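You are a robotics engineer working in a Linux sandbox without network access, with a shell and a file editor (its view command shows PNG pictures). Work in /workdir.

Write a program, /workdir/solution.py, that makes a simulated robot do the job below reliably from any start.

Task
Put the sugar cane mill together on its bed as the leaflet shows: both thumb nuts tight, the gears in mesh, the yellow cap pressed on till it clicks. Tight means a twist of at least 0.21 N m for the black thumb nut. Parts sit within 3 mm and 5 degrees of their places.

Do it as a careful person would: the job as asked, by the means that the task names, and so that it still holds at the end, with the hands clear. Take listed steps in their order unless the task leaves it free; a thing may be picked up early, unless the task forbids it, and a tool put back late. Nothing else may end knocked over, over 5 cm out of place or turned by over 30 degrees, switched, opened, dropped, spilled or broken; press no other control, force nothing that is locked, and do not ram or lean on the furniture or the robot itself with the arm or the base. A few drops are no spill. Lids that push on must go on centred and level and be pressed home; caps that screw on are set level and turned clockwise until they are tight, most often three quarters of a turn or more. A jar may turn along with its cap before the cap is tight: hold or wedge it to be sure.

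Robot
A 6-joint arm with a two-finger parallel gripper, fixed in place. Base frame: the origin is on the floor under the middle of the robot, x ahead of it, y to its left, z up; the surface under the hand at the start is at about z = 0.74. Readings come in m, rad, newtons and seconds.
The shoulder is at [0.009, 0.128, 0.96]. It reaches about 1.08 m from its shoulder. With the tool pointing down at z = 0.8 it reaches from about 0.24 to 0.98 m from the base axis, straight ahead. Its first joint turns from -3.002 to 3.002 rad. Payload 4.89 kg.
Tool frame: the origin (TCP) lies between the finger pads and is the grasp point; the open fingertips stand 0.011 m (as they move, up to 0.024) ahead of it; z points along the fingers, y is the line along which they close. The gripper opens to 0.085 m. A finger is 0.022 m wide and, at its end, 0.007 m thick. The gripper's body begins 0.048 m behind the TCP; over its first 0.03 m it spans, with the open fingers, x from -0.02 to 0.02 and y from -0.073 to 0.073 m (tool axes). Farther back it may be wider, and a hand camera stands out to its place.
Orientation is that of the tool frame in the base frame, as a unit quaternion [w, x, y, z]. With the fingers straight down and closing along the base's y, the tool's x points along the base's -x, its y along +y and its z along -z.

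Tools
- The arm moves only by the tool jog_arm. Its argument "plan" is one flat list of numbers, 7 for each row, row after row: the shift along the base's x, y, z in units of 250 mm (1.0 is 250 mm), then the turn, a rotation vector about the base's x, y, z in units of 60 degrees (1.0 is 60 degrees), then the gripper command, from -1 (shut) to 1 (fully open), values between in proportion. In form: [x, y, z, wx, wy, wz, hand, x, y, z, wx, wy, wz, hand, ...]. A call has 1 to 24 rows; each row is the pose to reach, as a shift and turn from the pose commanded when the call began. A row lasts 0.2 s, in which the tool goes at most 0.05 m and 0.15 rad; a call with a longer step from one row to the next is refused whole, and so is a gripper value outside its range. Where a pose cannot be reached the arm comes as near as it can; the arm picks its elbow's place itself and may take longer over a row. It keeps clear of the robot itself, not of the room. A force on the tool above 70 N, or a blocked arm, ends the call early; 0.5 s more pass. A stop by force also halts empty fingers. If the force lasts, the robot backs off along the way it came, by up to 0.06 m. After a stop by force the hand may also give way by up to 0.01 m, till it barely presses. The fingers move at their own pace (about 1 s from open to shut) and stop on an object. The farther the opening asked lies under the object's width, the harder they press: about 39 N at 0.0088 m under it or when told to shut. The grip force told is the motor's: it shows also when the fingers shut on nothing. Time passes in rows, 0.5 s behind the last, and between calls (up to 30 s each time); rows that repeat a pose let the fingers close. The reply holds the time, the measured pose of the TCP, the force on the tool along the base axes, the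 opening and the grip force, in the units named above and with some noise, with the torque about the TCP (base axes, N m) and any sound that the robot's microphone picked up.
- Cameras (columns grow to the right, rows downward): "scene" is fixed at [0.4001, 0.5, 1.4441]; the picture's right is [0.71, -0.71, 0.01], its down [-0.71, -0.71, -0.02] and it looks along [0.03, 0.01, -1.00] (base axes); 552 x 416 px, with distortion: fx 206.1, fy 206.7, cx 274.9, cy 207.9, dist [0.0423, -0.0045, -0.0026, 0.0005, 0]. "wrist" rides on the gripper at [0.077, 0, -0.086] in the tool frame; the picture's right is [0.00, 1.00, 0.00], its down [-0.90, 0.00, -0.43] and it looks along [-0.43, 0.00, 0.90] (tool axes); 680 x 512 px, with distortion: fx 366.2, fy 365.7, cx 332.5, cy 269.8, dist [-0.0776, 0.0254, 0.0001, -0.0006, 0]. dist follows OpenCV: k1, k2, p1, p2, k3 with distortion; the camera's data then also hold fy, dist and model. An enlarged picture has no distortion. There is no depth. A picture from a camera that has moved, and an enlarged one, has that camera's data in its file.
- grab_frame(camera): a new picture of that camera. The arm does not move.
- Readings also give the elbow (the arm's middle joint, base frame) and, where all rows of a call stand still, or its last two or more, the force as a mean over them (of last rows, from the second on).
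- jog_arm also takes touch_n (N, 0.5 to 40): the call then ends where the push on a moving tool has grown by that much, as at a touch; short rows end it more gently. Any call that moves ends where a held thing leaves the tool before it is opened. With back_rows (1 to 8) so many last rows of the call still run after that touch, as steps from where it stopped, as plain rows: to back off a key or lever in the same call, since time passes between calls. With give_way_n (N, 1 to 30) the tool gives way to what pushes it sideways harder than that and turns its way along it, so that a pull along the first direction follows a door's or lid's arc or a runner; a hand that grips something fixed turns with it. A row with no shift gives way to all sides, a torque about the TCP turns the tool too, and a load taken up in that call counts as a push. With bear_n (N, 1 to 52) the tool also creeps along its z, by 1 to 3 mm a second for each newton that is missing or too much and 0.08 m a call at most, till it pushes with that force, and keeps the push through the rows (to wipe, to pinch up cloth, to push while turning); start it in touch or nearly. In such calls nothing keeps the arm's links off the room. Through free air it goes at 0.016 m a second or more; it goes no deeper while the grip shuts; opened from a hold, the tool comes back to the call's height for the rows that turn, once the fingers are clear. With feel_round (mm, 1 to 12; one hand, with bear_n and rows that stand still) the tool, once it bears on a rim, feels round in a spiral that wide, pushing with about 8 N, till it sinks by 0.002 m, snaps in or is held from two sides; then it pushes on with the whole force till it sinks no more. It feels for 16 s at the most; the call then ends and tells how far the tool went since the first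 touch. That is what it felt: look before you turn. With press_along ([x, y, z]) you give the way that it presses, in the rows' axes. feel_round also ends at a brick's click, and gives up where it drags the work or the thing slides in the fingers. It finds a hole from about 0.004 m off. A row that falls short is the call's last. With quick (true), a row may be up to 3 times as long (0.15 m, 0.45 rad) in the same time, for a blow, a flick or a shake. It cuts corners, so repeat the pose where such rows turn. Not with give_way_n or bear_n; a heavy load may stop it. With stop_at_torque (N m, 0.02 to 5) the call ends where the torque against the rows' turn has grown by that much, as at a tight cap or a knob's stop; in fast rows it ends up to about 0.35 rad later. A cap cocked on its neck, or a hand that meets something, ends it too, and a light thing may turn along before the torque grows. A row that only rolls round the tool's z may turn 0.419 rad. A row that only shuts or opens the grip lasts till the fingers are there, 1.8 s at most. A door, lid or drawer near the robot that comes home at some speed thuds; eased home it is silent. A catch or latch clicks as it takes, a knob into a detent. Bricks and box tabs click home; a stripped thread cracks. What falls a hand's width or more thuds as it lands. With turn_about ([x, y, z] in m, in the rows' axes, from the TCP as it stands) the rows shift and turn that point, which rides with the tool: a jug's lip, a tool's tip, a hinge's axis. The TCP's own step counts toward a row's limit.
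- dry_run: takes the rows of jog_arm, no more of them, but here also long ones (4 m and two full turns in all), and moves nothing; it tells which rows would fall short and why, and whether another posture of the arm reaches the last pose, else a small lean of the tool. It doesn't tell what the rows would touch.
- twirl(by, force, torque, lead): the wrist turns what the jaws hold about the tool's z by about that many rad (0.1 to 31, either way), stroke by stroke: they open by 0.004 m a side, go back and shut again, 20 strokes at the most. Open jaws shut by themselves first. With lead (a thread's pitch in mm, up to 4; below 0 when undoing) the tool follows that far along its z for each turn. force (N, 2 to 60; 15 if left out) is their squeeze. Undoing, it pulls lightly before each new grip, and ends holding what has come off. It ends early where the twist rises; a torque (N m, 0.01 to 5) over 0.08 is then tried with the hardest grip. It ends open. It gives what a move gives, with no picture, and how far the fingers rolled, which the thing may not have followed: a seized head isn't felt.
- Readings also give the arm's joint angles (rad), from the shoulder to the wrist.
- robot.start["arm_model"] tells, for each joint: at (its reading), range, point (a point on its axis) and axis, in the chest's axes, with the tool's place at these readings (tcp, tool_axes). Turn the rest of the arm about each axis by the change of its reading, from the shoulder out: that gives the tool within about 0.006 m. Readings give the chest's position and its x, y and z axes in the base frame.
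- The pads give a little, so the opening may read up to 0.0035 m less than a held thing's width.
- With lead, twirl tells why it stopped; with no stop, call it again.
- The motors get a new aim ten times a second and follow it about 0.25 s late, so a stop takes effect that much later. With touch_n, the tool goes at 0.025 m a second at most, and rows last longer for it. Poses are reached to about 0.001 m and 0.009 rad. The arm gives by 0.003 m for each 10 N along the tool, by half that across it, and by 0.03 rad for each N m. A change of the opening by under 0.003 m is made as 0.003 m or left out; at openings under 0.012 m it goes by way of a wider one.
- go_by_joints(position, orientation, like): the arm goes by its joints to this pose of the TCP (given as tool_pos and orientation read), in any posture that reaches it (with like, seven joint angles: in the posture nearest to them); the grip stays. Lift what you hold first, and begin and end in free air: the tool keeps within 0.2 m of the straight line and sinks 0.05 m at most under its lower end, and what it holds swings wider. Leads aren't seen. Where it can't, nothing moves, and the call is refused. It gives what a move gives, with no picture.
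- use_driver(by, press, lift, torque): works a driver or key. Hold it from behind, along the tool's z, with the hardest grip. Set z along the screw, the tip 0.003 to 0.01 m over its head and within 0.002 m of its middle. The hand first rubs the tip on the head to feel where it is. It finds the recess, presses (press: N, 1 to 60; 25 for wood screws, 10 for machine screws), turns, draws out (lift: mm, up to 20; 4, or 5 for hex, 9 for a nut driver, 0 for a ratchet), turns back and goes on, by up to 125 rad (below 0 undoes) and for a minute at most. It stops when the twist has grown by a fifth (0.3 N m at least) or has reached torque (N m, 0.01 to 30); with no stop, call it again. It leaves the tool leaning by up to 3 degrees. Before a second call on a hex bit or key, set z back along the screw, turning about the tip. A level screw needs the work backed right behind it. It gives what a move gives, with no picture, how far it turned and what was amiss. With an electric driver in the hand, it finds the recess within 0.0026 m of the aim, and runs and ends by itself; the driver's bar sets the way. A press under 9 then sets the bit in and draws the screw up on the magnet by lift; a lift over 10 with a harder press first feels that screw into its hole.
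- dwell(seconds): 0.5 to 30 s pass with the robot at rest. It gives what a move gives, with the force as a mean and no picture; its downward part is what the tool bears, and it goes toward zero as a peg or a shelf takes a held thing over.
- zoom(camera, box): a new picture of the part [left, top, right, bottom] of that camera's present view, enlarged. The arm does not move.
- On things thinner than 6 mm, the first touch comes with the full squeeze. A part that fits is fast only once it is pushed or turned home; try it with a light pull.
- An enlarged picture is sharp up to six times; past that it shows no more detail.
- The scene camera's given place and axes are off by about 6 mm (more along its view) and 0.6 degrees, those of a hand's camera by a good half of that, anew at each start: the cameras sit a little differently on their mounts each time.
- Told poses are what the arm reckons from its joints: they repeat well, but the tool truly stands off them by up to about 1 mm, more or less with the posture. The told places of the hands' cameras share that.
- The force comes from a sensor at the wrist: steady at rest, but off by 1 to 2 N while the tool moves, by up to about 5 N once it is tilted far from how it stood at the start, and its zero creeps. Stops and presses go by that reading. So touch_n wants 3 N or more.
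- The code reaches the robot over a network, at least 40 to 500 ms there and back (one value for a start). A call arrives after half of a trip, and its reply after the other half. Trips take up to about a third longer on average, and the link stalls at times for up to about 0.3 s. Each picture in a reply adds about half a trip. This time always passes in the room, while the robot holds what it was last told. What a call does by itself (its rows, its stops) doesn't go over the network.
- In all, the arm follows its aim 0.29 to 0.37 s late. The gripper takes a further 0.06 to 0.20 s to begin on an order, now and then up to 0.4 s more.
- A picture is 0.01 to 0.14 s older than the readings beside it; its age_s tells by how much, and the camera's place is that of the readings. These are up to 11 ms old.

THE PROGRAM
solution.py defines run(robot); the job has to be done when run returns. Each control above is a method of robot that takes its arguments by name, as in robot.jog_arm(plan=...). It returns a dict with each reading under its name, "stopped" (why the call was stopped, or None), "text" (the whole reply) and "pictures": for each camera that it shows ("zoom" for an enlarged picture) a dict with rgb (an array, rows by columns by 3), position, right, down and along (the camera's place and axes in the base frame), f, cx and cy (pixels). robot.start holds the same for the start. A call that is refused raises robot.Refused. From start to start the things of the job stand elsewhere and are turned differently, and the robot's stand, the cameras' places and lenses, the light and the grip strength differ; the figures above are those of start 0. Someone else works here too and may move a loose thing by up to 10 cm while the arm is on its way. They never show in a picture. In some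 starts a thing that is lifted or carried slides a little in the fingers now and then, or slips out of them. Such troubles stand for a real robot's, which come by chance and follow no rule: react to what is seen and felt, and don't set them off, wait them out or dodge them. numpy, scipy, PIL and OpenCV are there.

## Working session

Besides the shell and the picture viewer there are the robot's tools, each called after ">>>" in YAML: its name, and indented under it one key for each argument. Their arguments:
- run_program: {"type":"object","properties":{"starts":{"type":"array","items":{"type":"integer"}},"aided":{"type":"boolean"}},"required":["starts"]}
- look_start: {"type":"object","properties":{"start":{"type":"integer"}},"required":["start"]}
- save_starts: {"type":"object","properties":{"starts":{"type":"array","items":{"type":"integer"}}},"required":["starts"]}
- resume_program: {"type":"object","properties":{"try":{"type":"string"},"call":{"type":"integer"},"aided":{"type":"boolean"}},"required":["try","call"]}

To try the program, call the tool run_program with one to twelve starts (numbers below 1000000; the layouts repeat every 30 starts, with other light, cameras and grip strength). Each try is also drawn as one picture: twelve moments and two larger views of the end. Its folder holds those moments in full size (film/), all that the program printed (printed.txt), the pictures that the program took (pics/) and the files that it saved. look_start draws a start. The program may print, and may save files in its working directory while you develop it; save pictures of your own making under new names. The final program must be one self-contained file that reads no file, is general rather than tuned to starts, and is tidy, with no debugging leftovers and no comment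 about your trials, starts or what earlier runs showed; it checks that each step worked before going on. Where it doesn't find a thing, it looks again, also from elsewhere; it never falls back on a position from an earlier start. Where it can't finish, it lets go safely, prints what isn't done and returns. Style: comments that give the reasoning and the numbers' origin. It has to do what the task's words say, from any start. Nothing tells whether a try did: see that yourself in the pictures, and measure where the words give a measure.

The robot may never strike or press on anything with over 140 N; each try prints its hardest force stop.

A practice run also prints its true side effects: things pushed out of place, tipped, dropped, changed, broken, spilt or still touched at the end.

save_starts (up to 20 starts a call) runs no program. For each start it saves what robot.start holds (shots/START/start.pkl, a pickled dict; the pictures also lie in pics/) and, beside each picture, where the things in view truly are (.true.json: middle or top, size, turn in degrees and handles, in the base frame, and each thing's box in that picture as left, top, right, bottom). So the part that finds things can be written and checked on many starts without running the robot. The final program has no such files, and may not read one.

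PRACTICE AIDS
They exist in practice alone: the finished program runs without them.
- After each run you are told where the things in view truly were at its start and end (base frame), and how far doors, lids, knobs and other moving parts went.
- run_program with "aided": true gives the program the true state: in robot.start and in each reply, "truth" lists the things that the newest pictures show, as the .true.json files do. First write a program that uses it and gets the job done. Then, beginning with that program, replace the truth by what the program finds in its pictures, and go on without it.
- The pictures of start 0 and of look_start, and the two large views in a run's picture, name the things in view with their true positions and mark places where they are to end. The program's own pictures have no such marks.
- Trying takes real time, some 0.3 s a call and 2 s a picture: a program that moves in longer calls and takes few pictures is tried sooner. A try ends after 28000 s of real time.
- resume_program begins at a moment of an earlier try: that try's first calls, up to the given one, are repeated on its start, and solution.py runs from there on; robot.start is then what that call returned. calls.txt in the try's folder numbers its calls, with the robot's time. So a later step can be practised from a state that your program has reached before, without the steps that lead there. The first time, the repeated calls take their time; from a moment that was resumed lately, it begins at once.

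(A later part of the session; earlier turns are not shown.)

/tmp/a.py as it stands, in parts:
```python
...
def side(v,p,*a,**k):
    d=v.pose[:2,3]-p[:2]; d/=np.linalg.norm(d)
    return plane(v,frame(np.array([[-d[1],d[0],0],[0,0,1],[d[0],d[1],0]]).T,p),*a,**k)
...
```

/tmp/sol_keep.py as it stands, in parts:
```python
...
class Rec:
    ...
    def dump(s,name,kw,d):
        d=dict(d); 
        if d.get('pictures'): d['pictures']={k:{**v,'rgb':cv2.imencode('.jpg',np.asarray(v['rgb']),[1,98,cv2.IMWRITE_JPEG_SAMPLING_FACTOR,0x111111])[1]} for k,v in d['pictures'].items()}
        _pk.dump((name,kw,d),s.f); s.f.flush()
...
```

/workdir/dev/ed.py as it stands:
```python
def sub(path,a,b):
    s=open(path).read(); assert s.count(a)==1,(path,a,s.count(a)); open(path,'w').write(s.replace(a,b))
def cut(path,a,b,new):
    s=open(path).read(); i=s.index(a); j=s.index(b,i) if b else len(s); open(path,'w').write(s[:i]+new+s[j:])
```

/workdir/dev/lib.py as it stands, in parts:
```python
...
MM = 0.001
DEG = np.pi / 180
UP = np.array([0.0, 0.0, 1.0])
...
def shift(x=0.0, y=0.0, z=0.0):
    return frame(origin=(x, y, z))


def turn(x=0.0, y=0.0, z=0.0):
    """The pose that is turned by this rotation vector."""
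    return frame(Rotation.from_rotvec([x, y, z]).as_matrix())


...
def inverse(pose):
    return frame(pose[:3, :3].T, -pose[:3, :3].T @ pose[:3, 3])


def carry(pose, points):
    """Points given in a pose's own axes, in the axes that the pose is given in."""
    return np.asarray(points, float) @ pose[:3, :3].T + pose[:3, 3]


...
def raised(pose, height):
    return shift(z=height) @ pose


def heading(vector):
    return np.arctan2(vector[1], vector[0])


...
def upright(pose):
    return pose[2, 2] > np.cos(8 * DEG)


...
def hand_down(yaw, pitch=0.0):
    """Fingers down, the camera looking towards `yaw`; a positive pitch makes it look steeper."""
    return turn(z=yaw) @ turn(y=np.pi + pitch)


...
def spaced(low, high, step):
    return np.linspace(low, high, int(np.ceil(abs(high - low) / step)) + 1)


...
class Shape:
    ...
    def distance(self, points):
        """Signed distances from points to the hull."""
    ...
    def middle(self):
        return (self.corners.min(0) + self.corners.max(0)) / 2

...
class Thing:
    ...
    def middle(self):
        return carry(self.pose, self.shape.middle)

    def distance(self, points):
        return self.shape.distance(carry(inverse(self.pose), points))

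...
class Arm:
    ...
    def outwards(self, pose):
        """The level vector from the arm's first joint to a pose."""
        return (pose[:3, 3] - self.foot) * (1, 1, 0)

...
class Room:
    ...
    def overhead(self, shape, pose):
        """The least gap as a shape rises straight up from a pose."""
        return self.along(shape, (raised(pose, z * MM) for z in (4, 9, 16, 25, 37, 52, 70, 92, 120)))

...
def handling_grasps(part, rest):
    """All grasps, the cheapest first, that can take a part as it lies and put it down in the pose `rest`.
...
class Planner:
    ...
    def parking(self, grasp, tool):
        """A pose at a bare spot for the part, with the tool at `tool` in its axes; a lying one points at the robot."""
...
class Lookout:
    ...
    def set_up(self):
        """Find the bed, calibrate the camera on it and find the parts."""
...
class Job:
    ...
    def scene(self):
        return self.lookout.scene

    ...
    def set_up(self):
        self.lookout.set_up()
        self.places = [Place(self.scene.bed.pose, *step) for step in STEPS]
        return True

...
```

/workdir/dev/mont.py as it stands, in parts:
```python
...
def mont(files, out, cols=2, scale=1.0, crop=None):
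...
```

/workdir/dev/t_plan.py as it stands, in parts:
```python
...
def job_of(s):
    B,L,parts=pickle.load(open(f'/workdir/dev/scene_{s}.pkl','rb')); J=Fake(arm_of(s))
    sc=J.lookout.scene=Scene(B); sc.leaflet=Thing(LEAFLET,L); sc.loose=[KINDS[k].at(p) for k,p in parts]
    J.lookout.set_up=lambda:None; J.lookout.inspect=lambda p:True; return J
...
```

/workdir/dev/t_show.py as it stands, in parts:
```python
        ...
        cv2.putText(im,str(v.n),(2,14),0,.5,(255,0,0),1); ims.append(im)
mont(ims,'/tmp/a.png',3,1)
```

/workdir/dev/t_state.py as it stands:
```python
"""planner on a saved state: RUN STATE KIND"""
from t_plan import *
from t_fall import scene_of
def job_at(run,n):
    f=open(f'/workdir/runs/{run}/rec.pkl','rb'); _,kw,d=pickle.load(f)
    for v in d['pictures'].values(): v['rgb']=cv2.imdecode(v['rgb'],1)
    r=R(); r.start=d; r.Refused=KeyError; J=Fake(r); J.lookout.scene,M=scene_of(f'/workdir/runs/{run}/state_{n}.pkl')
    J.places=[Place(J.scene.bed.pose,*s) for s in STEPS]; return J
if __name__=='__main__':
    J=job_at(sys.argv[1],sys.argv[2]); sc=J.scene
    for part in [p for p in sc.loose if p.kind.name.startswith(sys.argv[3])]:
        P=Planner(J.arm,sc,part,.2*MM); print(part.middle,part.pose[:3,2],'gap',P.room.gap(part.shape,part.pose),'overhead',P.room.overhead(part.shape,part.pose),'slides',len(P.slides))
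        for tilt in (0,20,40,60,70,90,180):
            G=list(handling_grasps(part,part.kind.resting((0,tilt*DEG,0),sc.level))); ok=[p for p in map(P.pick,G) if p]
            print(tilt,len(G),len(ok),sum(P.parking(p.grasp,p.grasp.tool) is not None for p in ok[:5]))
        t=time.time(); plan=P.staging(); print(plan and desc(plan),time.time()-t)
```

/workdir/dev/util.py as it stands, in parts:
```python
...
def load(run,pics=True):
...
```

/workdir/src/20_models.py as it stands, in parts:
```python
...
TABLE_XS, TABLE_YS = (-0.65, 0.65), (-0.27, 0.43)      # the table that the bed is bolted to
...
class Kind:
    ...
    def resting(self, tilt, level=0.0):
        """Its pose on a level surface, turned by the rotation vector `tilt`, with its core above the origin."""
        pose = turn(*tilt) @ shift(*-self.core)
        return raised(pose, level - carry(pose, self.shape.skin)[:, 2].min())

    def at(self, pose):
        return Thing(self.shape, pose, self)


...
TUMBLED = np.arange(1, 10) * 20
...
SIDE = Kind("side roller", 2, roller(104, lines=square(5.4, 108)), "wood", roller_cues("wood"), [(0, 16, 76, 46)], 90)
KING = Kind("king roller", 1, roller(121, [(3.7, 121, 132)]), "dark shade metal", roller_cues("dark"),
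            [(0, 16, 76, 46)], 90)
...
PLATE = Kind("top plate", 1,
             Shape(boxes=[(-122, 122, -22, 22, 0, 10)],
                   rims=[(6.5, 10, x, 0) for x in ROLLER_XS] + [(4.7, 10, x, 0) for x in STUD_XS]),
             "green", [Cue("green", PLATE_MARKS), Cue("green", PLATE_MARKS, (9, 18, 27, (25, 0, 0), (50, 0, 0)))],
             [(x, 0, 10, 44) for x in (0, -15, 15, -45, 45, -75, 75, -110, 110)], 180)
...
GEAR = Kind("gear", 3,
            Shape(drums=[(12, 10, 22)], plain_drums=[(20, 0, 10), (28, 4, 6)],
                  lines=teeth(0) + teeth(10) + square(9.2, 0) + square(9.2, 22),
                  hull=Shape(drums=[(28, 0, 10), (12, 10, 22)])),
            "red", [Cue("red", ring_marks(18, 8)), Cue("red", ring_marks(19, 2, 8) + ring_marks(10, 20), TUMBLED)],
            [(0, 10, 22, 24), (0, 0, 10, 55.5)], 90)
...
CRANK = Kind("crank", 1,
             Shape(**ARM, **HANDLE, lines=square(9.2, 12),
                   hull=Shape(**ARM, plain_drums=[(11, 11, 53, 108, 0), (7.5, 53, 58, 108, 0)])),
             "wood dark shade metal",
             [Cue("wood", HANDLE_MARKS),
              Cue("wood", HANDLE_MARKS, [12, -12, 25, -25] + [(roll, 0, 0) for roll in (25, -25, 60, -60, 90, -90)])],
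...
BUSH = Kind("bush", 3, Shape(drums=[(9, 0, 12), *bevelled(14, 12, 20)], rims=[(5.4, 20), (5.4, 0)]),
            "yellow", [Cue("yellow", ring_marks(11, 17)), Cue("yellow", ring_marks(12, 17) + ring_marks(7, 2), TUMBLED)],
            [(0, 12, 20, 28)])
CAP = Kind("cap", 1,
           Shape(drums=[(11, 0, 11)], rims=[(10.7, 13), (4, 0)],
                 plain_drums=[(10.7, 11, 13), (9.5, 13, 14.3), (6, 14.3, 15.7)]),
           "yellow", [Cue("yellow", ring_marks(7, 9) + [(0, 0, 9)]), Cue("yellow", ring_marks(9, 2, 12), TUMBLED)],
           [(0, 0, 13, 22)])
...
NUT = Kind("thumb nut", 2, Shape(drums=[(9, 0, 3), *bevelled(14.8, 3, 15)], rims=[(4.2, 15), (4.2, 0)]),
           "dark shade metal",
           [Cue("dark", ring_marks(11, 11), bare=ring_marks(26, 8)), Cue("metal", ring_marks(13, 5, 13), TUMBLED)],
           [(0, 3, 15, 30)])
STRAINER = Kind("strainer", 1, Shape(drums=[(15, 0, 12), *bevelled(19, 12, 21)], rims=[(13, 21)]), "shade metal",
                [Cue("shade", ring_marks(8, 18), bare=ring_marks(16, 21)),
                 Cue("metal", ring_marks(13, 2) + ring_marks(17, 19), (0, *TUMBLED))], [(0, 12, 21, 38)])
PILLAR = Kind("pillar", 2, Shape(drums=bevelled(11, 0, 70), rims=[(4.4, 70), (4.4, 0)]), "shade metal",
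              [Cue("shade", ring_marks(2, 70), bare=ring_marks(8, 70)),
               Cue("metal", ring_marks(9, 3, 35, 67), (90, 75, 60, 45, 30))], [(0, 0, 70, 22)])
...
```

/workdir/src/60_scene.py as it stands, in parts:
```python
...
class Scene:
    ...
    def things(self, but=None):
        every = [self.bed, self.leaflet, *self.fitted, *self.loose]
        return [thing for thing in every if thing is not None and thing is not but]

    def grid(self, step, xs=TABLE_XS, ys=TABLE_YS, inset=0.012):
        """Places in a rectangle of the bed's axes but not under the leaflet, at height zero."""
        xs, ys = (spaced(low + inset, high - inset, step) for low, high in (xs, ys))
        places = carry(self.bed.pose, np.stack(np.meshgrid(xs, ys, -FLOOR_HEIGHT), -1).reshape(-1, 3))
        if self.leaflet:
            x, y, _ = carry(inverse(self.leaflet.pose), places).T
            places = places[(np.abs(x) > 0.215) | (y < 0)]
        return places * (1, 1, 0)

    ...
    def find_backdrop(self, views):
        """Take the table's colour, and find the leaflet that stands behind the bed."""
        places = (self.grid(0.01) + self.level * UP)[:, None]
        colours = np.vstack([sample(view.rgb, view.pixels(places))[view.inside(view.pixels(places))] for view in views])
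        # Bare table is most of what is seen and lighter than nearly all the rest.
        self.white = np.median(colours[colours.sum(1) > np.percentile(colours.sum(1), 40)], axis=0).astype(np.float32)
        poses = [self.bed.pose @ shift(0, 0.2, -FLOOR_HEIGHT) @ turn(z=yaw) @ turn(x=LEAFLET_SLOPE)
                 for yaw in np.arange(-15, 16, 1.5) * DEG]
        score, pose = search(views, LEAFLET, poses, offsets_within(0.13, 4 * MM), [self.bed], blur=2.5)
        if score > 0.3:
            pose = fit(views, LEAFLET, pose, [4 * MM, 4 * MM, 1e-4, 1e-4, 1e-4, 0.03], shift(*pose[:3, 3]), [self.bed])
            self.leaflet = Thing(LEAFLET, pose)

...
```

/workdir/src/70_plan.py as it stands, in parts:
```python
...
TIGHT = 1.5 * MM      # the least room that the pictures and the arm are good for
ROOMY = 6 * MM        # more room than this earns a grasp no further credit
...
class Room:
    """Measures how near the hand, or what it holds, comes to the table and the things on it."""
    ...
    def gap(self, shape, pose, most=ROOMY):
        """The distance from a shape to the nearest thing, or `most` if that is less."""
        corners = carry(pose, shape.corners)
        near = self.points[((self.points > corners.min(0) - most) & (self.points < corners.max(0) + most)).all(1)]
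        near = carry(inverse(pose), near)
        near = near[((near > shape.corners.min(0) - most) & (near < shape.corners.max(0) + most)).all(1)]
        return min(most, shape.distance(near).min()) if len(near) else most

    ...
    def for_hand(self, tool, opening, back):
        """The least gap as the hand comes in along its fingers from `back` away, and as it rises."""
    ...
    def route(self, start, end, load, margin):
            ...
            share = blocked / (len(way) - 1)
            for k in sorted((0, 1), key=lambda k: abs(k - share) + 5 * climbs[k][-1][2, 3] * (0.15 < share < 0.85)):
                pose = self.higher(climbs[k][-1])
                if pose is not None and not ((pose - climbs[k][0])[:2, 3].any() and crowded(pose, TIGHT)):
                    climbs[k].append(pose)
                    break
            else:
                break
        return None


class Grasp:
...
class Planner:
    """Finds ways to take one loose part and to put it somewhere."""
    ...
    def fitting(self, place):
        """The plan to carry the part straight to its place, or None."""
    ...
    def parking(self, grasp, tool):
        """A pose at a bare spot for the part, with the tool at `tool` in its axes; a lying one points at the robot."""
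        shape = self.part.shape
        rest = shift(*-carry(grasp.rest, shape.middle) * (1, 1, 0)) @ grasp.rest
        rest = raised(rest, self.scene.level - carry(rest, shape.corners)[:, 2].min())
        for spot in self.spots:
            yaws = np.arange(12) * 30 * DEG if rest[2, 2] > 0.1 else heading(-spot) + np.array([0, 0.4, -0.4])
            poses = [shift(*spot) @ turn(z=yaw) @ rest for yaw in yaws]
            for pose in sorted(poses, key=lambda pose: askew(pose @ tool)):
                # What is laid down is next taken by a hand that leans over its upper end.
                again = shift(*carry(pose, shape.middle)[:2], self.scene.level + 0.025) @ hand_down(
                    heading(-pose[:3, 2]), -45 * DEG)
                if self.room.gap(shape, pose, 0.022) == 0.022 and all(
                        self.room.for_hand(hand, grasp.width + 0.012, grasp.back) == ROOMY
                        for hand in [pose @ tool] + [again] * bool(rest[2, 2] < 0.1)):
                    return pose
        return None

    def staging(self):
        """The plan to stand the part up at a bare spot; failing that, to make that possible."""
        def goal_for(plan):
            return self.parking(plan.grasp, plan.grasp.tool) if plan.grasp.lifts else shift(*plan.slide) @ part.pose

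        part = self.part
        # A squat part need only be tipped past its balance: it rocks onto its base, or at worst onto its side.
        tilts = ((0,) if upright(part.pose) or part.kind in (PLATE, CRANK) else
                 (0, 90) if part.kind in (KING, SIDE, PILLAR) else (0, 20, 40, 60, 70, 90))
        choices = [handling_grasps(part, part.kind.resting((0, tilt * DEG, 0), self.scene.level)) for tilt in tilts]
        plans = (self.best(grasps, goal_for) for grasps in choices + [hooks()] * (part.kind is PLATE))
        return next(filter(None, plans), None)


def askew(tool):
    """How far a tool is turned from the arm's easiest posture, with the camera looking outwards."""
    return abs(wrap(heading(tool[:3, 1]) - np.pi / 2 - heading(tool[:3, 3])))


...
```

```bash
cd /workdir; awk '/go_at gear/{f=1} f' runs/018_start31/trace.txt | head -90 | cut -c1-180
```

```text
[ 345   1284] go_at gear 
[ 345   1284] inspect <gear [208. 112. -23.] tilt 0> 
[ 347   1287]       confirm cap 0.75 [-0.1  0.7 -0.  -0.  -0.  -0. ]
[ 348   1287]       confirm gear 0.87 [0.5 0.  0.1 0.  0.  0. ]
[ 348   1287]    check -> (True, '<gear [208. 112. -23.] tilt 0>')
[ 349   1287]       square 0.78 [0. 0. 0. 0. 0. 0.]
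[ 349   1287] take <gear at [208. 112. -23.] worth 6.0 lean 0 w 24 open 36 slide 0 lifts True goal_up True> 
[ 352   1294]       confirm gear 0.84 [-0.5  0.4 -0.3  0.   0.1  0. ]
[ 355   1301]    grip -> (23.0, 26.3, array([ 0.4, -0.5, -0. , -0.1, -0.1,  0.2]))
[ 357   1307]       in hand [0.73, 0.68, 0.66] 0.73 [ 0.2  0.1  0.1 -0.  -0.1  0. ]
[ 359   1312]    carry_over -> [ 0.   0.7  4.5  0.3  0.1 -0.2]
[ 361   1321]       touch after 49.7 of 52.0 at 3 N
[ 361   1321]    lower -> (True, array([ 0.5,  0. , -0.2,  0.3, -0. , -0.2]))
[ 365   1328]       on_place gear 0.78 [ 0.1  0.6 -0.1 -0.1  0.  -0.1]
[ 365   1328] go_at gear 
[ 365   1328] inspect <gear [310. -23. -23.] tilt 0> 
[ 368   1333]       confirm gear 0.88 [ 0.1  0.  -0.   0.1  0.1  0.1]
[ 368   1333]    check -> (True, '<gear [310. -23. -23.] tilt 0>')
[ 369   1333]       square 0.77 [0. 0. 0. 0. 0. 0.]
[ 369   1333] take <gear at [310. -23. -23.] worth 6.0 lean 0 w 24 open 36 slide 0 lifts True goal_up True> 
[ 372   1340]       confirm gear 0.85 [-0.1  0.1  0.   0.   0.  -0. ]
[ 375   1346]    grip -> (23.0, 28.2, array([-0.2, -0.2, -0.6,  0. ,  0.2,  0.1]))
[ 378   1357]       in hand [0.75, 0.7, 0.68] 0.75 [-0.3 -0.2  0.3 -0.   0.   0. ]
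[ 380   1362]    carry_over -> [-0.  -0.5  4.8 -0.1 -0.2 -0.1]
[ 381   1367]       touch after 26.2 of 28.3 at 3 N
[ 381   1367]    lower -> (True, array([-0.2,  0.2, -0.4,  0.3,  0. ,  0.3]))
[ 385   1373]       on_place gear 0.82 [ 0.2 -0.6 -0.  -0.1  0.   0.5]
[ 385   1373] go_at gear 
[ 385   1373] inspect <gear [ 318. -204.  -23.] tilt 0> 
[ 388   1379]       confirm gear 0.86 [-0.3 -0.  -0.  -0.   0.1  0.1]
[ 388   1379]    check -> (True, '<gear [ 318. -205.  -23.] tilt 0>')
[ 389   1379]       square 0.77 [0. 0. 0. 0. 0. 0.]
[ 389   1379] take <gear at [ 318. -205.  -23.] worth 6.0 lean 0 w 24 open 36 slide 0 lifts True goal_up True> 
[ 392   1386]       confirm gear 0.02 [-2.5  0.4 -0.   0.   0.  -0.3]
[ 392   1386]   !! take the gear is no longer where it was
[ 392   1386]   !! go_at the gear is no longer where it was
[ 392   1386] go_at gear 
[ 392   1386] inspect <gear [ 318. -205.  -23.] tilt 0> 
[ 396   1392]       confirm gear 0.02 [ 1.2 -4.9  0.  -0.   0.   0.7]
[ 398   1398]       confirm gear 0.02 [-6.1 -9.5 -0.  -0.   0.   0.4]
[ 398   1398]    check -> (False, '<gear [ 318. -205.  -23.] tilt 0>')
[ 398   1398] take_stock [ 318. -205.  -23.] 
[ 404   1413]       confirm crank 0.78 [ 0.3 -0.1  0.  -0.   0.  -0.1]
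[ 411   1453]       confirm study [(0.88, 0), (0.88, 0)] 0.88 [ 0.  -0.1  0.3  0.   0.  -0.2]
[ 411   1453]    check -> (True, '<gear [ 416. -207.  -23.] tilt 0>')
[ 411   1453]    take_stock -> []
[ 411   1453]   !! go_at it is no longer where it was
[ 411   1453] go_at gear 
[ 411   1453] inspect <gear [ 416. -207.  -23.] tilt 0> 
[ 414   1486]       confirm gear 0.84 [-0.1  0.1 -0.1  0.1  0.1  0. ]
[ 414   1486]    check -> (True, '<gear [ 416. -207.  -23.] tilt 0>')
[ 415   1486]       square 0.77 [0. 0. 0. 0. 0. 0.]
[ 415   1486] take <gear at [ 416. -207.  -23.] worth 6.0 lean 0 w 24 open 36 slide 0 lifts True goal_up True> 
[ 418   1494]       confirm gear 0.86 [-0.2 -0.  -0.1 -0.   0.1  0. ]
[ 421   1501]    grip -> (24.2, 28.0, array([ 0. , -0.3, -0.3,  0.4,  0.1, -0.1]))
[ 424   1511]       in hand [0.73, 0.68, 0.66] 0.73 [ 0.1  0.2  0.   0.   0.1 -0. ]
[ 426   1516]    carry_over -> [-0.9 -0.   4.2  0.1 -0.  -0. ]
[ 427   1521]       touch after 25.1 of 27.7 at 3 N
[ 427   1521]    lower -> (True, array([-0. , -0.1,  0.1, -0.1, -0. , -0. ]))
[ 431   1527]       on_place gear 0.78 [ 0.3  0.1 -0.4 -0.1  0.1 -0.3]
[ 431   1527] go_at crank 
[ 431   1527] inspect <crank [ 116. -203.   -5.] tilt 0> 
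[ 434   1532]       confirm crank 0.86 [-0.6 -0.6  0.1 -0.1  0.   0.2]
[ 434   1532]    check -> (True, '<crank [ 116. -204.   -5.] tilt 0>')
[ 434   1532] take <crank at [ 116. -204.   -5.] worth 5.8 lean 0 w 16 open 28 slide 0 lifts True goal_up True> 
[ 437   1539]       confirm crank 0.79 [-0.2  0.3  0.2  0.   0.1  0.1]
[ 440   1546]    grip -> (16.0, 29.3, array([-0.1, -0.5, -0.1,  0.1, -0.5,  0.1]))
[ 442   1551]       in hand [0.74, 0.67, 0.65] 0.74 [ 0.5  0.3 -0.2 -0.   0.   0. ]
[ 444   1555]    carry_over -> [ 0.3 -0.   3.9 -0.  -0.  -0.1]
[ 445   1560]       touch after 27.2 of 29.4 at 3 N
[ 445   1560]    lower -> (True, array([ 0.1,  0.3, -0.2,  0.1,  0.1, -0.1]))
[ 449   1567]       on_place crank 0.78 [ 0.9  0.3 -0.3 -0.   0.3 -0.3]
[ 449   1567] go_at cap 
[ 449   1567] inspect <cap [ 38. 105. -26.] tilt 0> 
[ 452   1574]       confirm cap 0.85 [ 0.2 -0.4 -0.2 -0.1  0.1  0. ]
[ 452   1574]    check -> (True, '<cap [ 39. 105. -26.] tilt 0>')
[ 452   1574] take <cap at [ 39. 105. -26.] worth 5.7 lean 0 w 22 open 34 slide 0 lifts True goal_up True> 
[ 455   1582]       confirm cap 0.72 [-0.6 -0.1  0.3 -0.  -0.1 -0. ]
[ 458   1589]    grip -> (21.8, 28.7, array([ 0.1, -0.1, -1. , -0.1,  0. ,  0.2]))
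[ 460   1594]       in hand [0.71, 0.67, 0.65] 0.71 [ 0.1 -0.  -0.2  0.   0.1  0.2]
[ 462   1598]    carry_over -> [ 0.9 -0.3  4.7 -0.   0.   0.4]
[ 463   1602]       touch after 14.0 of 16.2 at 3 N
[ 463   1602]    lower -> (True, array([ 0.5,  0.4,  0.7, -0. ,  0. ,  0.4]))
[ 464   1606]       ** jog_arm snap stopped in row 12: the force on the tool changed by as much as was asked; the commanded pose now lies on the row's line, as far along as the too
[ 464   1606]       touch after 1.4 of 6.0 at 12 N
[ 464   1606]    press_home -> (True, 'snap', array([ 0.5, -0.1,  0.1]))
[ 468   1612]       on_place cap 0.78 [ 0.3  0.6 -0.1 -0.1 -0.1  0. ]
```

```bash
cd /workdir; cat > /tmp/e.py <<'E'
import sys; sys.path.insert(0,'/workdir/dev')
from ed import *
p='src/20_models.py'
sub(p,'''            [(0, 12, 20, 28)])''','''            [(0, 12, 20, 28), (0, 0, 12, 18)])''')
sub(p,'''(0, *TUMBLED))], [(0, 12, 21, 38)])''','''(0, *TUMBLED))],
                [(0, 12, 21, 38), (0, 0, 12, 30)])''')
p='src/60_scene.py'
sub(p,'''    def grid(self, step, xs=TABLE_XS, ys=TABLE_YS, inset=0.012):
        """Places in a rectangle of the bed's axes but not under the leaflet, at height zero."""
        xs, ys = (spaced(low + inset, high - inset, step) for low, high in (xs, ys))''','''    def grid(self, step, inset=0.0):
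        """Places over the table but not under the leaflet, at height zero."""
        xs, ys = (spaced(low + inset, high - inset, step) for low, high in (TABLE_XS, TABLE_YS))''')
sub(p,'''places = (self.grid(0.01) + self.level''','''places = (self.grid(0.01, 0.01) + self.level''')
p='src/70_plan.py'
cut(p,'''        # A squat part need only be tipped''','''        choices = [''','''        # A squat part need only be tipped past its balance: it rocks onto its base, or at worst onto its side.
        # Where there is no room even for that, it is brought out as it lies.
        tilts = ((0,) if upright(part.pose) or part.kind in (PLATE, CRANK) else
                 (0, 90) if part.kind in (KING, SIDE, PILLAR) else (0, 20, 40, 60, 70, 90, 110, 140, 180))
''')
cut(p,'''        for spot in self.spots:
            yaws =''','''        return None

    def staging''','''        lying = abs(rest[2, 2]) < 0.5
        for spot in self.spots:
            yaws = np.arange(12) * 30 * DEG if rest[2, 2] > 0.1 or not lying else heading(-spot) + np.array([0, 0.4, -0.4])
            poses = [shift(*spot) @ turn(z=yaw) @ rest for yaw in yaws]
            for pose in sorted(poses, key=lambda pose: askew(pose @ tool)):
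                # What is laid down is next taken by a hand that leans over its upper end.
                again = shift(*spot[:2], self.scene.level + 0.025) @ hand_down(heading(-pose[:3, 2]), -45 * DEG)
                if self.room.gap(shape, pose, 0.022) == 0.022 and all(
                        self.room.for_hand(hand, grasp.width + 0.012, grasp.back) == ROOMY
                        for hand in [pose @ tool] + [again] * bool(lying and rest[2, 2] < 0.1)):
                    return pose
''')
E
python3 /tmp/e.py && dev/build.sh dev/tail_trace.py; cd dev; python3 t_state.py 018_start35 137 bush
cat > t_mc.py <<'E'
"""Monte Carlo of fallen parts round the mill: is there a way to get them back?  SEED N [KIND]"""
from t_plan import *
STABLE={BUSH:(65,65,180,0),STRAINER:(66,180,0),NUT:(0,90,180,37),CAP:(0,90,170),GEAR:(0,143,180),PILLAR:(90,),KING:(90,),SIDE:(90,),PLATE:(0,),CRANK:(0,)}
def rest_after(kind,tl):
    if kind is BUSH or kind is STRAINER: return 0 if tl<45 else 65 if tl<125 else 180
    if kind is GEAR: return 0 if tl<80 else 143
    if kind in (NUT,CAP): return 0 if tl<50 else 90 if tl<125 else 180
    return 0 if tl<5 else 90
def sample_pose(rng,sc,kind):
    room=Room(None,sc.things(),sc.level)
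    while True:
        xy=carry(sc.bed.pose,(rng.uniform(-.17,.17),rng.uniform(-.12,.09),0)); tl=rng.choice(STABLE[kind])
        pose=shift(*xy[:2])@turn(z=rng.uniform(0,6.28))@kind.resting((0,tl*DEG,0),sc.level+.034*(sc.bed.distance((xy-.003*UP)[None])[0]<0))
        part=kind.at(raised(pose,.0005))
        g=min(min(t.distance(part.skin).min(),part.distance(t.skin).min()) for t in sc.things())
        if g>0: return kind.at(pose),tl
if __name__=='__main__':
    rng=np.random.RandomState(int(sys.argv[1])); jobs={}
    for i in range(int(sys.argv[2])):
        s=rng.choice([0,1,3,4,5,6,7,9,10,11,13,14,16,17,19]); J=job_of(s); J.set_up(); sc=J.scene
        ks=[k for k,p in enumerate(J.places) if p.kind not in (PLATE,CRANK) and (len(sys.argv)<4 or p.kind.name.startswith(sys.argv[3]))]; k=rng.choice(ks); place=J.places[k]; kind=place.kind
        for p in J.places[:k+1]:
            same=[q for q in sc.loose if q.kind is p.kind]
            if same: sc.loose.remove(same[0])
            if p is not place: sc.fitted.append(p.kind.at(p.pose))
        part,tl=sample_pose(rng,sc,kind); sc.loose.append(part); where=(carry(inverse(sc.bed.pose),part.middle)*1e3).round(); t=time.time(); steps=[]
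        ax=(sc.bed.pose[:3,:3].T@part.pose[:3,2]).round(1); first_pose=part.pose
        for n in range(5):
            plan=None
            for least in (TIGHT,.2*MM):
                if Planner(J.arm,sc,part,least).fitting(place): plan='FIT'; break
                plan=Planner(J.arm,sc,part,least).staging()
                if plan: break
            if plan=='FIT' or not plan: steps.append(plan or 'NONE <<<<<'); break
            sc.loose.remove(part); to=np.arccos(np.clip(plan.goal[2,2],-1,1))/DEG
            steps.append(f"{'' if plan.grasp.lifts else 'drag '}w{plan.grasp.width*1e3:.0f} {to:.0f}"+'!'*(least<TIGHT))
            part=kind.at(shift(*kind.at(plan.goal).middle[:2])@turn(z=heading(plan.goal[:3,2]))@kind.resting((0,rest_after(kind,to)*DEG,0),sc.level) if plan.grasp.lifts else plan.goal); sc.loose.append(part)
        else: steps.append('LOOP <<<<<')
        if '<<' in steps[-1]: pickle.dump((s,k,first_pose),open(f'/tmp/mc_{sys.argv[1]}_{i}.pkl','wb'))
        print(i,'lay',s,'step',k,kind.name,tl,where,ax,round(time.time()-t),steps,flush=True)
E
export OMP_NUM_THREADS=1; (timeout 400 python3 -u t_mc.py 1 80 > /tmp/o1 2>&1 & timeout 400 python3 -u t_mc.py 2 80 > /tmp/o2 2>&1; wait); cat /tmp/o1 /tmp/o2 | wc -l; grep -h "<<\|Error" /tmp/o1 /tmp/o2 | cut -c1-200; head -20 /tmp/o1
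```

```text
[ 0.85 -0.07  0.79] [ 0.26 -0.01 -0.96] gap 0.00027808550803522583 overhead 0.0041331290651359645 slides 1
0 0 0 0
20 0 0 0
40 0 0 0
60 0 0 0
70 0 0 0
90 30 1 0
180 416 299 5
bush worth 1.6 lean 45->40 w 28 slide 0 lying 26.54984474182129
114
1 lay 19 step 7 pillar 90 [ -8. 110. -23.] [-0.5 -0.8  0. ] 9 ['NONE <<<<<']
4 lay 0 step 10 thumb nut 37 [ 88. -23.  12.] [0.6 0.2 0.8] 19 ['NONE <<<<<']
15 lay 9 step 13 gear 0 [-50.  68. -23.] [0. 0. 1.] 19 ['NONE <<<<<']
25 lay 13 step 7 pillar 90 [  66. -117.  -23.] [-0.8  0.6  0. ] 10 ['NONE <<<<<']
28 lay 0 step 8 pillar 90 [-54.  89. -23.] [-0.7 -0.7  0. ] 7 ['NONE <<<<<']
30 lay 19 step 16 cap 90 [-114.  -28.   11.] [1. 0. 0.] 15 ['NONE <<<<<']
31 lay 9 step 5 side roller 90 [ -97. -105.  -11.] [1. 0. 0.] 5 ['NONE <<<<<']
32 lay 5 step 7 pillar 90 [ 53. 111. -23.] [-0.5 -0.9  0. ] 6 ['NONE <<<<<']
39 lay 9 step 14 gear 180 [ -42. -114.  -23.] [ 0.  0. -1.] 27 ['NONE <<<<<']
40 lay 10 step 7 pillar 90 [  20. -128.  -23.] [0.6 0.8 0. ] 3 ['NONE <<<<<']
43 lay 14 step 11 thumb nut 37 [ -49. -103.  -22.] [ 0.5 -0.3  0.8] 17 ['NONE <<<<<']
51 lay 17 step 8 pillar 90 [-63. 121. -23.] [ 0.1 -1.   0. ] 6 ['NONE <<<<<']
52 lay 4 step 7 pillar 90 [  56. -119.  -23.] [-0.2  1.   0. ] 4 ['NONE <<<<<']
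54 lay 19 step 7 pillar 90 [-167.  -92.  -23.] [0.4 0.9 0. ] 16 ['NONE <<<<<']
56 lay 17 step 7 pillar 90 [ 25.  83. -23.] [-1.   0.1  0. ] 4 ['NONE <<<<<']
60 lay 3 step 8 pillar 90 [-121. -151.  -23.] [0.1 1.  0. ] 3 ['NONE <<<<<']
61 lay 17 step 14 gear 180 [-33. -53.  11.] [-0.  0. -1.] 54 ['NONE <<<<<']
62 lay 19 step 7 pillar 90 [176. -23. -23.] [-0.7 -0.7  0. ] 13 ['NONE <<<<<']
63 lay 16 step 7 pillar 90 [191.   1. -23.] [-1.  -0.3  0. ] 15 ['NONE <<<<<']
65 lay 0 step 8 pillar 90 [-20.  81. -23.] [-0.9 -0.4  0. ] 3 ['NONE <<<<<']
1 lay 1 step 12 gear 180 [ 41. -57.  11.] [ 0. -0. -1.] 27 ['NONE <<<<<']
6 lay 0 step 11 thumb nut 0 [-61. -37.   7.] [0. 0. 1.] 11 ['NONE <<<<<']
7 lay 10 step 7 pillar 90 [-83. -19.  11.] [-0.2  1.   0. ] 2 ['NONE <<<<<']
12 lay 5 step 7 pillar 90 [-105. -127.  -23.] [-0.1  1.   0. ] 6 ['NONE <<<<<']
21 lay 14 step 7 pillar 90 [ 178. -100.  -23.] [-0.5  0.9  0. ] 13 ['NONE <<<<<']
22 lay 7 step 11 thumb nut 90 [-139.  -43.  -19.] [ 1.  -0.1  0. ] 15 ['NONE <<<<<']
26 lay 13 step 13 gear 143 [ 51. -55.  16.] [ 0.6 -0.1 -0.8] 22 ['NONE <<<<<']
39 lay 11 step 8 pillar 90 [-177.  -47.  -23.] [1.  0.1 0. ] 16 ['NONE <<<<<']
40 lay 9 step 1 bush 65 [144.  47. -22.] [-0.1  0.9  0.4] 19 ['NONE <<<<<']
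41 lay 19 step 8 pillar 90 [182.  41. -23.] [-1.   0.2  0. ] 15 ['NONE <<<<<']
45 lay 11 step 7 pillar 90 [ 54. -42.  11.] [ 0.9 -0.5  0. ] 6 ['drag w22 90!', 'NONE <<<<<']
0 lay 6 step 12 gear 180 [-141. -112.  -23.] [ 0.  0. -1.] 3 ['w56 90', 'w56 40', 'FIT']
1 lay 19 step 7 pillar 90 [ -8. 110. -23.] [-0.5 -0.8  0. ] 9 ['NONE <<<<<']
2 lay 5 step 8 pillar 90 [-156. -103.  -23.] [0.9 0.4 0. ] 1 ['w22 0', 'FIT']
3 lay 5 step 7 pillar 90 [-120.  113.  -23.] [-0.3 -1.   0. ] 0 ['w22 0', 'FIT']
4 lay 0 step 10 thumb nut 37 [ 88. -23.  12.] [0.6 0.2 0.8] 19 ['NONE <<<<<']
5 lay 11 step 5 side roller 90 [169. -77. -11.] [-0.1  1.   0. ] 1 ['w46 90', 'w46 0', 'FIT']
6 lay 19 step 14 gear 180 [ -99. -110.  -23.] [ 0.  0. -1.] 3 ['w56 90', 'w56 40', 'FIT']
7 lay 6 step 4 king roller 90 [-176.  -99.  -11.] [-0.7  0.7  0. ] 0 ['w46 0', 'FIT']
8 lay 1 step 1 bush 65 [18. -8. 12.] [-0.7  0.5  0.4] 0 ['w28 0', 'FIT']
9 lay 16 step 11 thumb nut 0 [149.  72. -27.] [0. 0. 1.] 0 ['FIT']
10 lay 3 step 10 thumb nut 37 [-117.   76.  -22.] [0.5 0.3 0.8] 1 ['w30 0', 'FIT']
11 lay 19 step 13 gear 180 [-117. -116.  -23.] [ 0.  0. -1.] 3 ['w56 90', 'w56 40', 'FIT']
12 lay 6 step 1 bush 180 [-15.  -8.  10.] [-0. -0. -1.] 4 ['w28 90', 'w28 0', 'FIT']
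13 lay 19 step 1 bush 65 [ 14.  72. -22.] [-0.9  0.3  0.4] 11 ['w28 0!', 'FIT']
14 lay 13 step 12 gear 180 [-165.  -71.  -23.] [ 0. -0. -1.] 3 ['w56 90', 'w56 40', 'FIT']
15 lay 9 step 13 gear 0 [-50.  68. -23.] [0. 0. 1.] 19 ['NONE <<<<<']
16 lay 5 step 3 bush 65 [  33. -104.  -22.] [-0.4 -0.8  0.4] 11 ['w28 0!', 'FIT']
17 lay 0 step 16 cap 90 [ 143. -120.  -23.] [-1. -0.  0.] 1 ['w22 20', 'FIT']
18 lay 6 step 14 gear 0 [164. -82. -23.] [0. 0. 1.] 0 ['FIT']
19 lay 9 step 2 bush 65 [-23.   7.  12.] [-0.9  0.3  0.4] 0 ['w28 0', 'FIT']
```

```bash
cd /workdir/dev; cat > t_case.py <<'E'
from t_mc import *
def case(name):
    s,k,pose=pickle.load(open(f'/tmp/mc_{name}.pkl','rb')); J=job_of(s); J.set_up(); sc=J.scene; place=J.places[k]
    for p in J.places[:k+1]:
        same=[q for q in sc.loose if q.kind is p.kind]
        if same: sc.loose.remove(same[0])
        if p is not place: sc.fitted.append(p.kind.at(p.pose))
    part=place.kind.at(pose); sc.loose.append(part); return J,part,place
if __name__=='__main__':
  ims=[]
  for name in sys.argv[1:]:
    J,part,place=case(name); sc=J.scene; P=Planner(J.arm,sc,part,.2*MM); out=[]
    for tilt in (0,90) if part.shape.size>.035 else (0,40,90,180):
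        G=list(handling_grasps(part,part.kind.resting((0,tilt*DEG,0),sc.level))); ok=[p for p in map(P.pick,G[::2]) if p]
        out.append((tilt,len(G),len(ok),sum(P.parking(p.grasp,p.grasp.tool) is not None for p in ok[:5])))
    print(name,part.kind.name,'r',np.linalg.norm(J.arm.outwards(part.pose)).round(2),'over',round(P.room.overhead(part.shape,part.pose)*1e3,1),'slides',len(P.slides),out,flush=True)
    im=np.full((380,500,3),255,np.uint8); B=sc.bed.pose
    for th in sc.things():
        Q=carry(inverse(B),th.skin)
        for q in Q[Q[:,2].argsort()]: cv2.circle(im,(int(250+q[0]*1e3),int(200-q[1]*1e3)),1,(0,0,255) if th is part else (int(np.clip(200-q[2]*1500,0,220)),)*3,-1)
    f=carry(inverse(B),J.arm.foot); cv2.arrowedLine(im,(250,350),tuple((np.array([250,350])+30*f[:2]*(1,-1)/np.linalg.norm(f[:2])).astype(int).tolist()),(255,0,0))
    cv2.putText(im,name,(2,14),0,.5,(255,0,0)); ims.append(im)
  mont(ims,'/tmp/a.png',3,1)
E
timeout 500 python3 -u t_case.py 1_1 1_25 1_31 1_40 1_60 1_62 2_12 2_21 1_15 1_39 1_43 2_6
```

```text
1_1 pillar r 0.83 over 6.0 slides 1 [(0, 16, 0, 0), (90, 58, 6, 0)]
1_25 pillar r 0.6 over 1.3 slides 1 [(0, 16, 0, 0), (90, 58, 6, 0)]
1_31 side roller r 0.7 over 2.3 slides 1 [(0, 48, 0, 0), (90, 164, 0, 0)]
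1_40 pillar r 0.57 over 6.0 slides 1 [(0, 16, 0, 0), (90, 58, 2, 0)]
1_60 pillar r 0.45 over 3.8 slides 1 [(0, 16, 0, 0), (90, 58, 0, 0)]
1_62 pillar r 0.68 over 6.0 slides 1 [(0, 16, 0, 0), (90, 58, 6, 0)]
2_12 pillar r 0.6 over 6.0 slides 1 [(0, 16, 0, 0), (90, 58, 6, 0)]
2_21 pillar r 0.62 over 6.0 slides 1 [(0, 16, 0, 0), (90, 58, 10, 0)]
1_15 gear r 0.85 over -4.8 slides 11 [(0, 792, 0, 0), (40, 792, 0, 0), (90, 432, 0, 0), (180, 0, 0, 0)]
1_39 gear r 0.67 over 6.0 slides 1 [(0, 0, 0, 0), (40, 0, 0, 0), (90, 192, 0, 0), (180, 312, 0, 0)]
1_43 thumb nut r 0.63 over 6.0 slides 1 [(0, 164, 0, 0), (40, 212, 0, 0), (90, 112, 0, 0), (180, 0, 0, 0)]
2_6 thumb nut r 0.74 over -0.1 slides 11 [(0, 624, 1, 0), (40, 624, 0, 0), (90, 288, 4, 2), (180, 0, 0, 0)]
```

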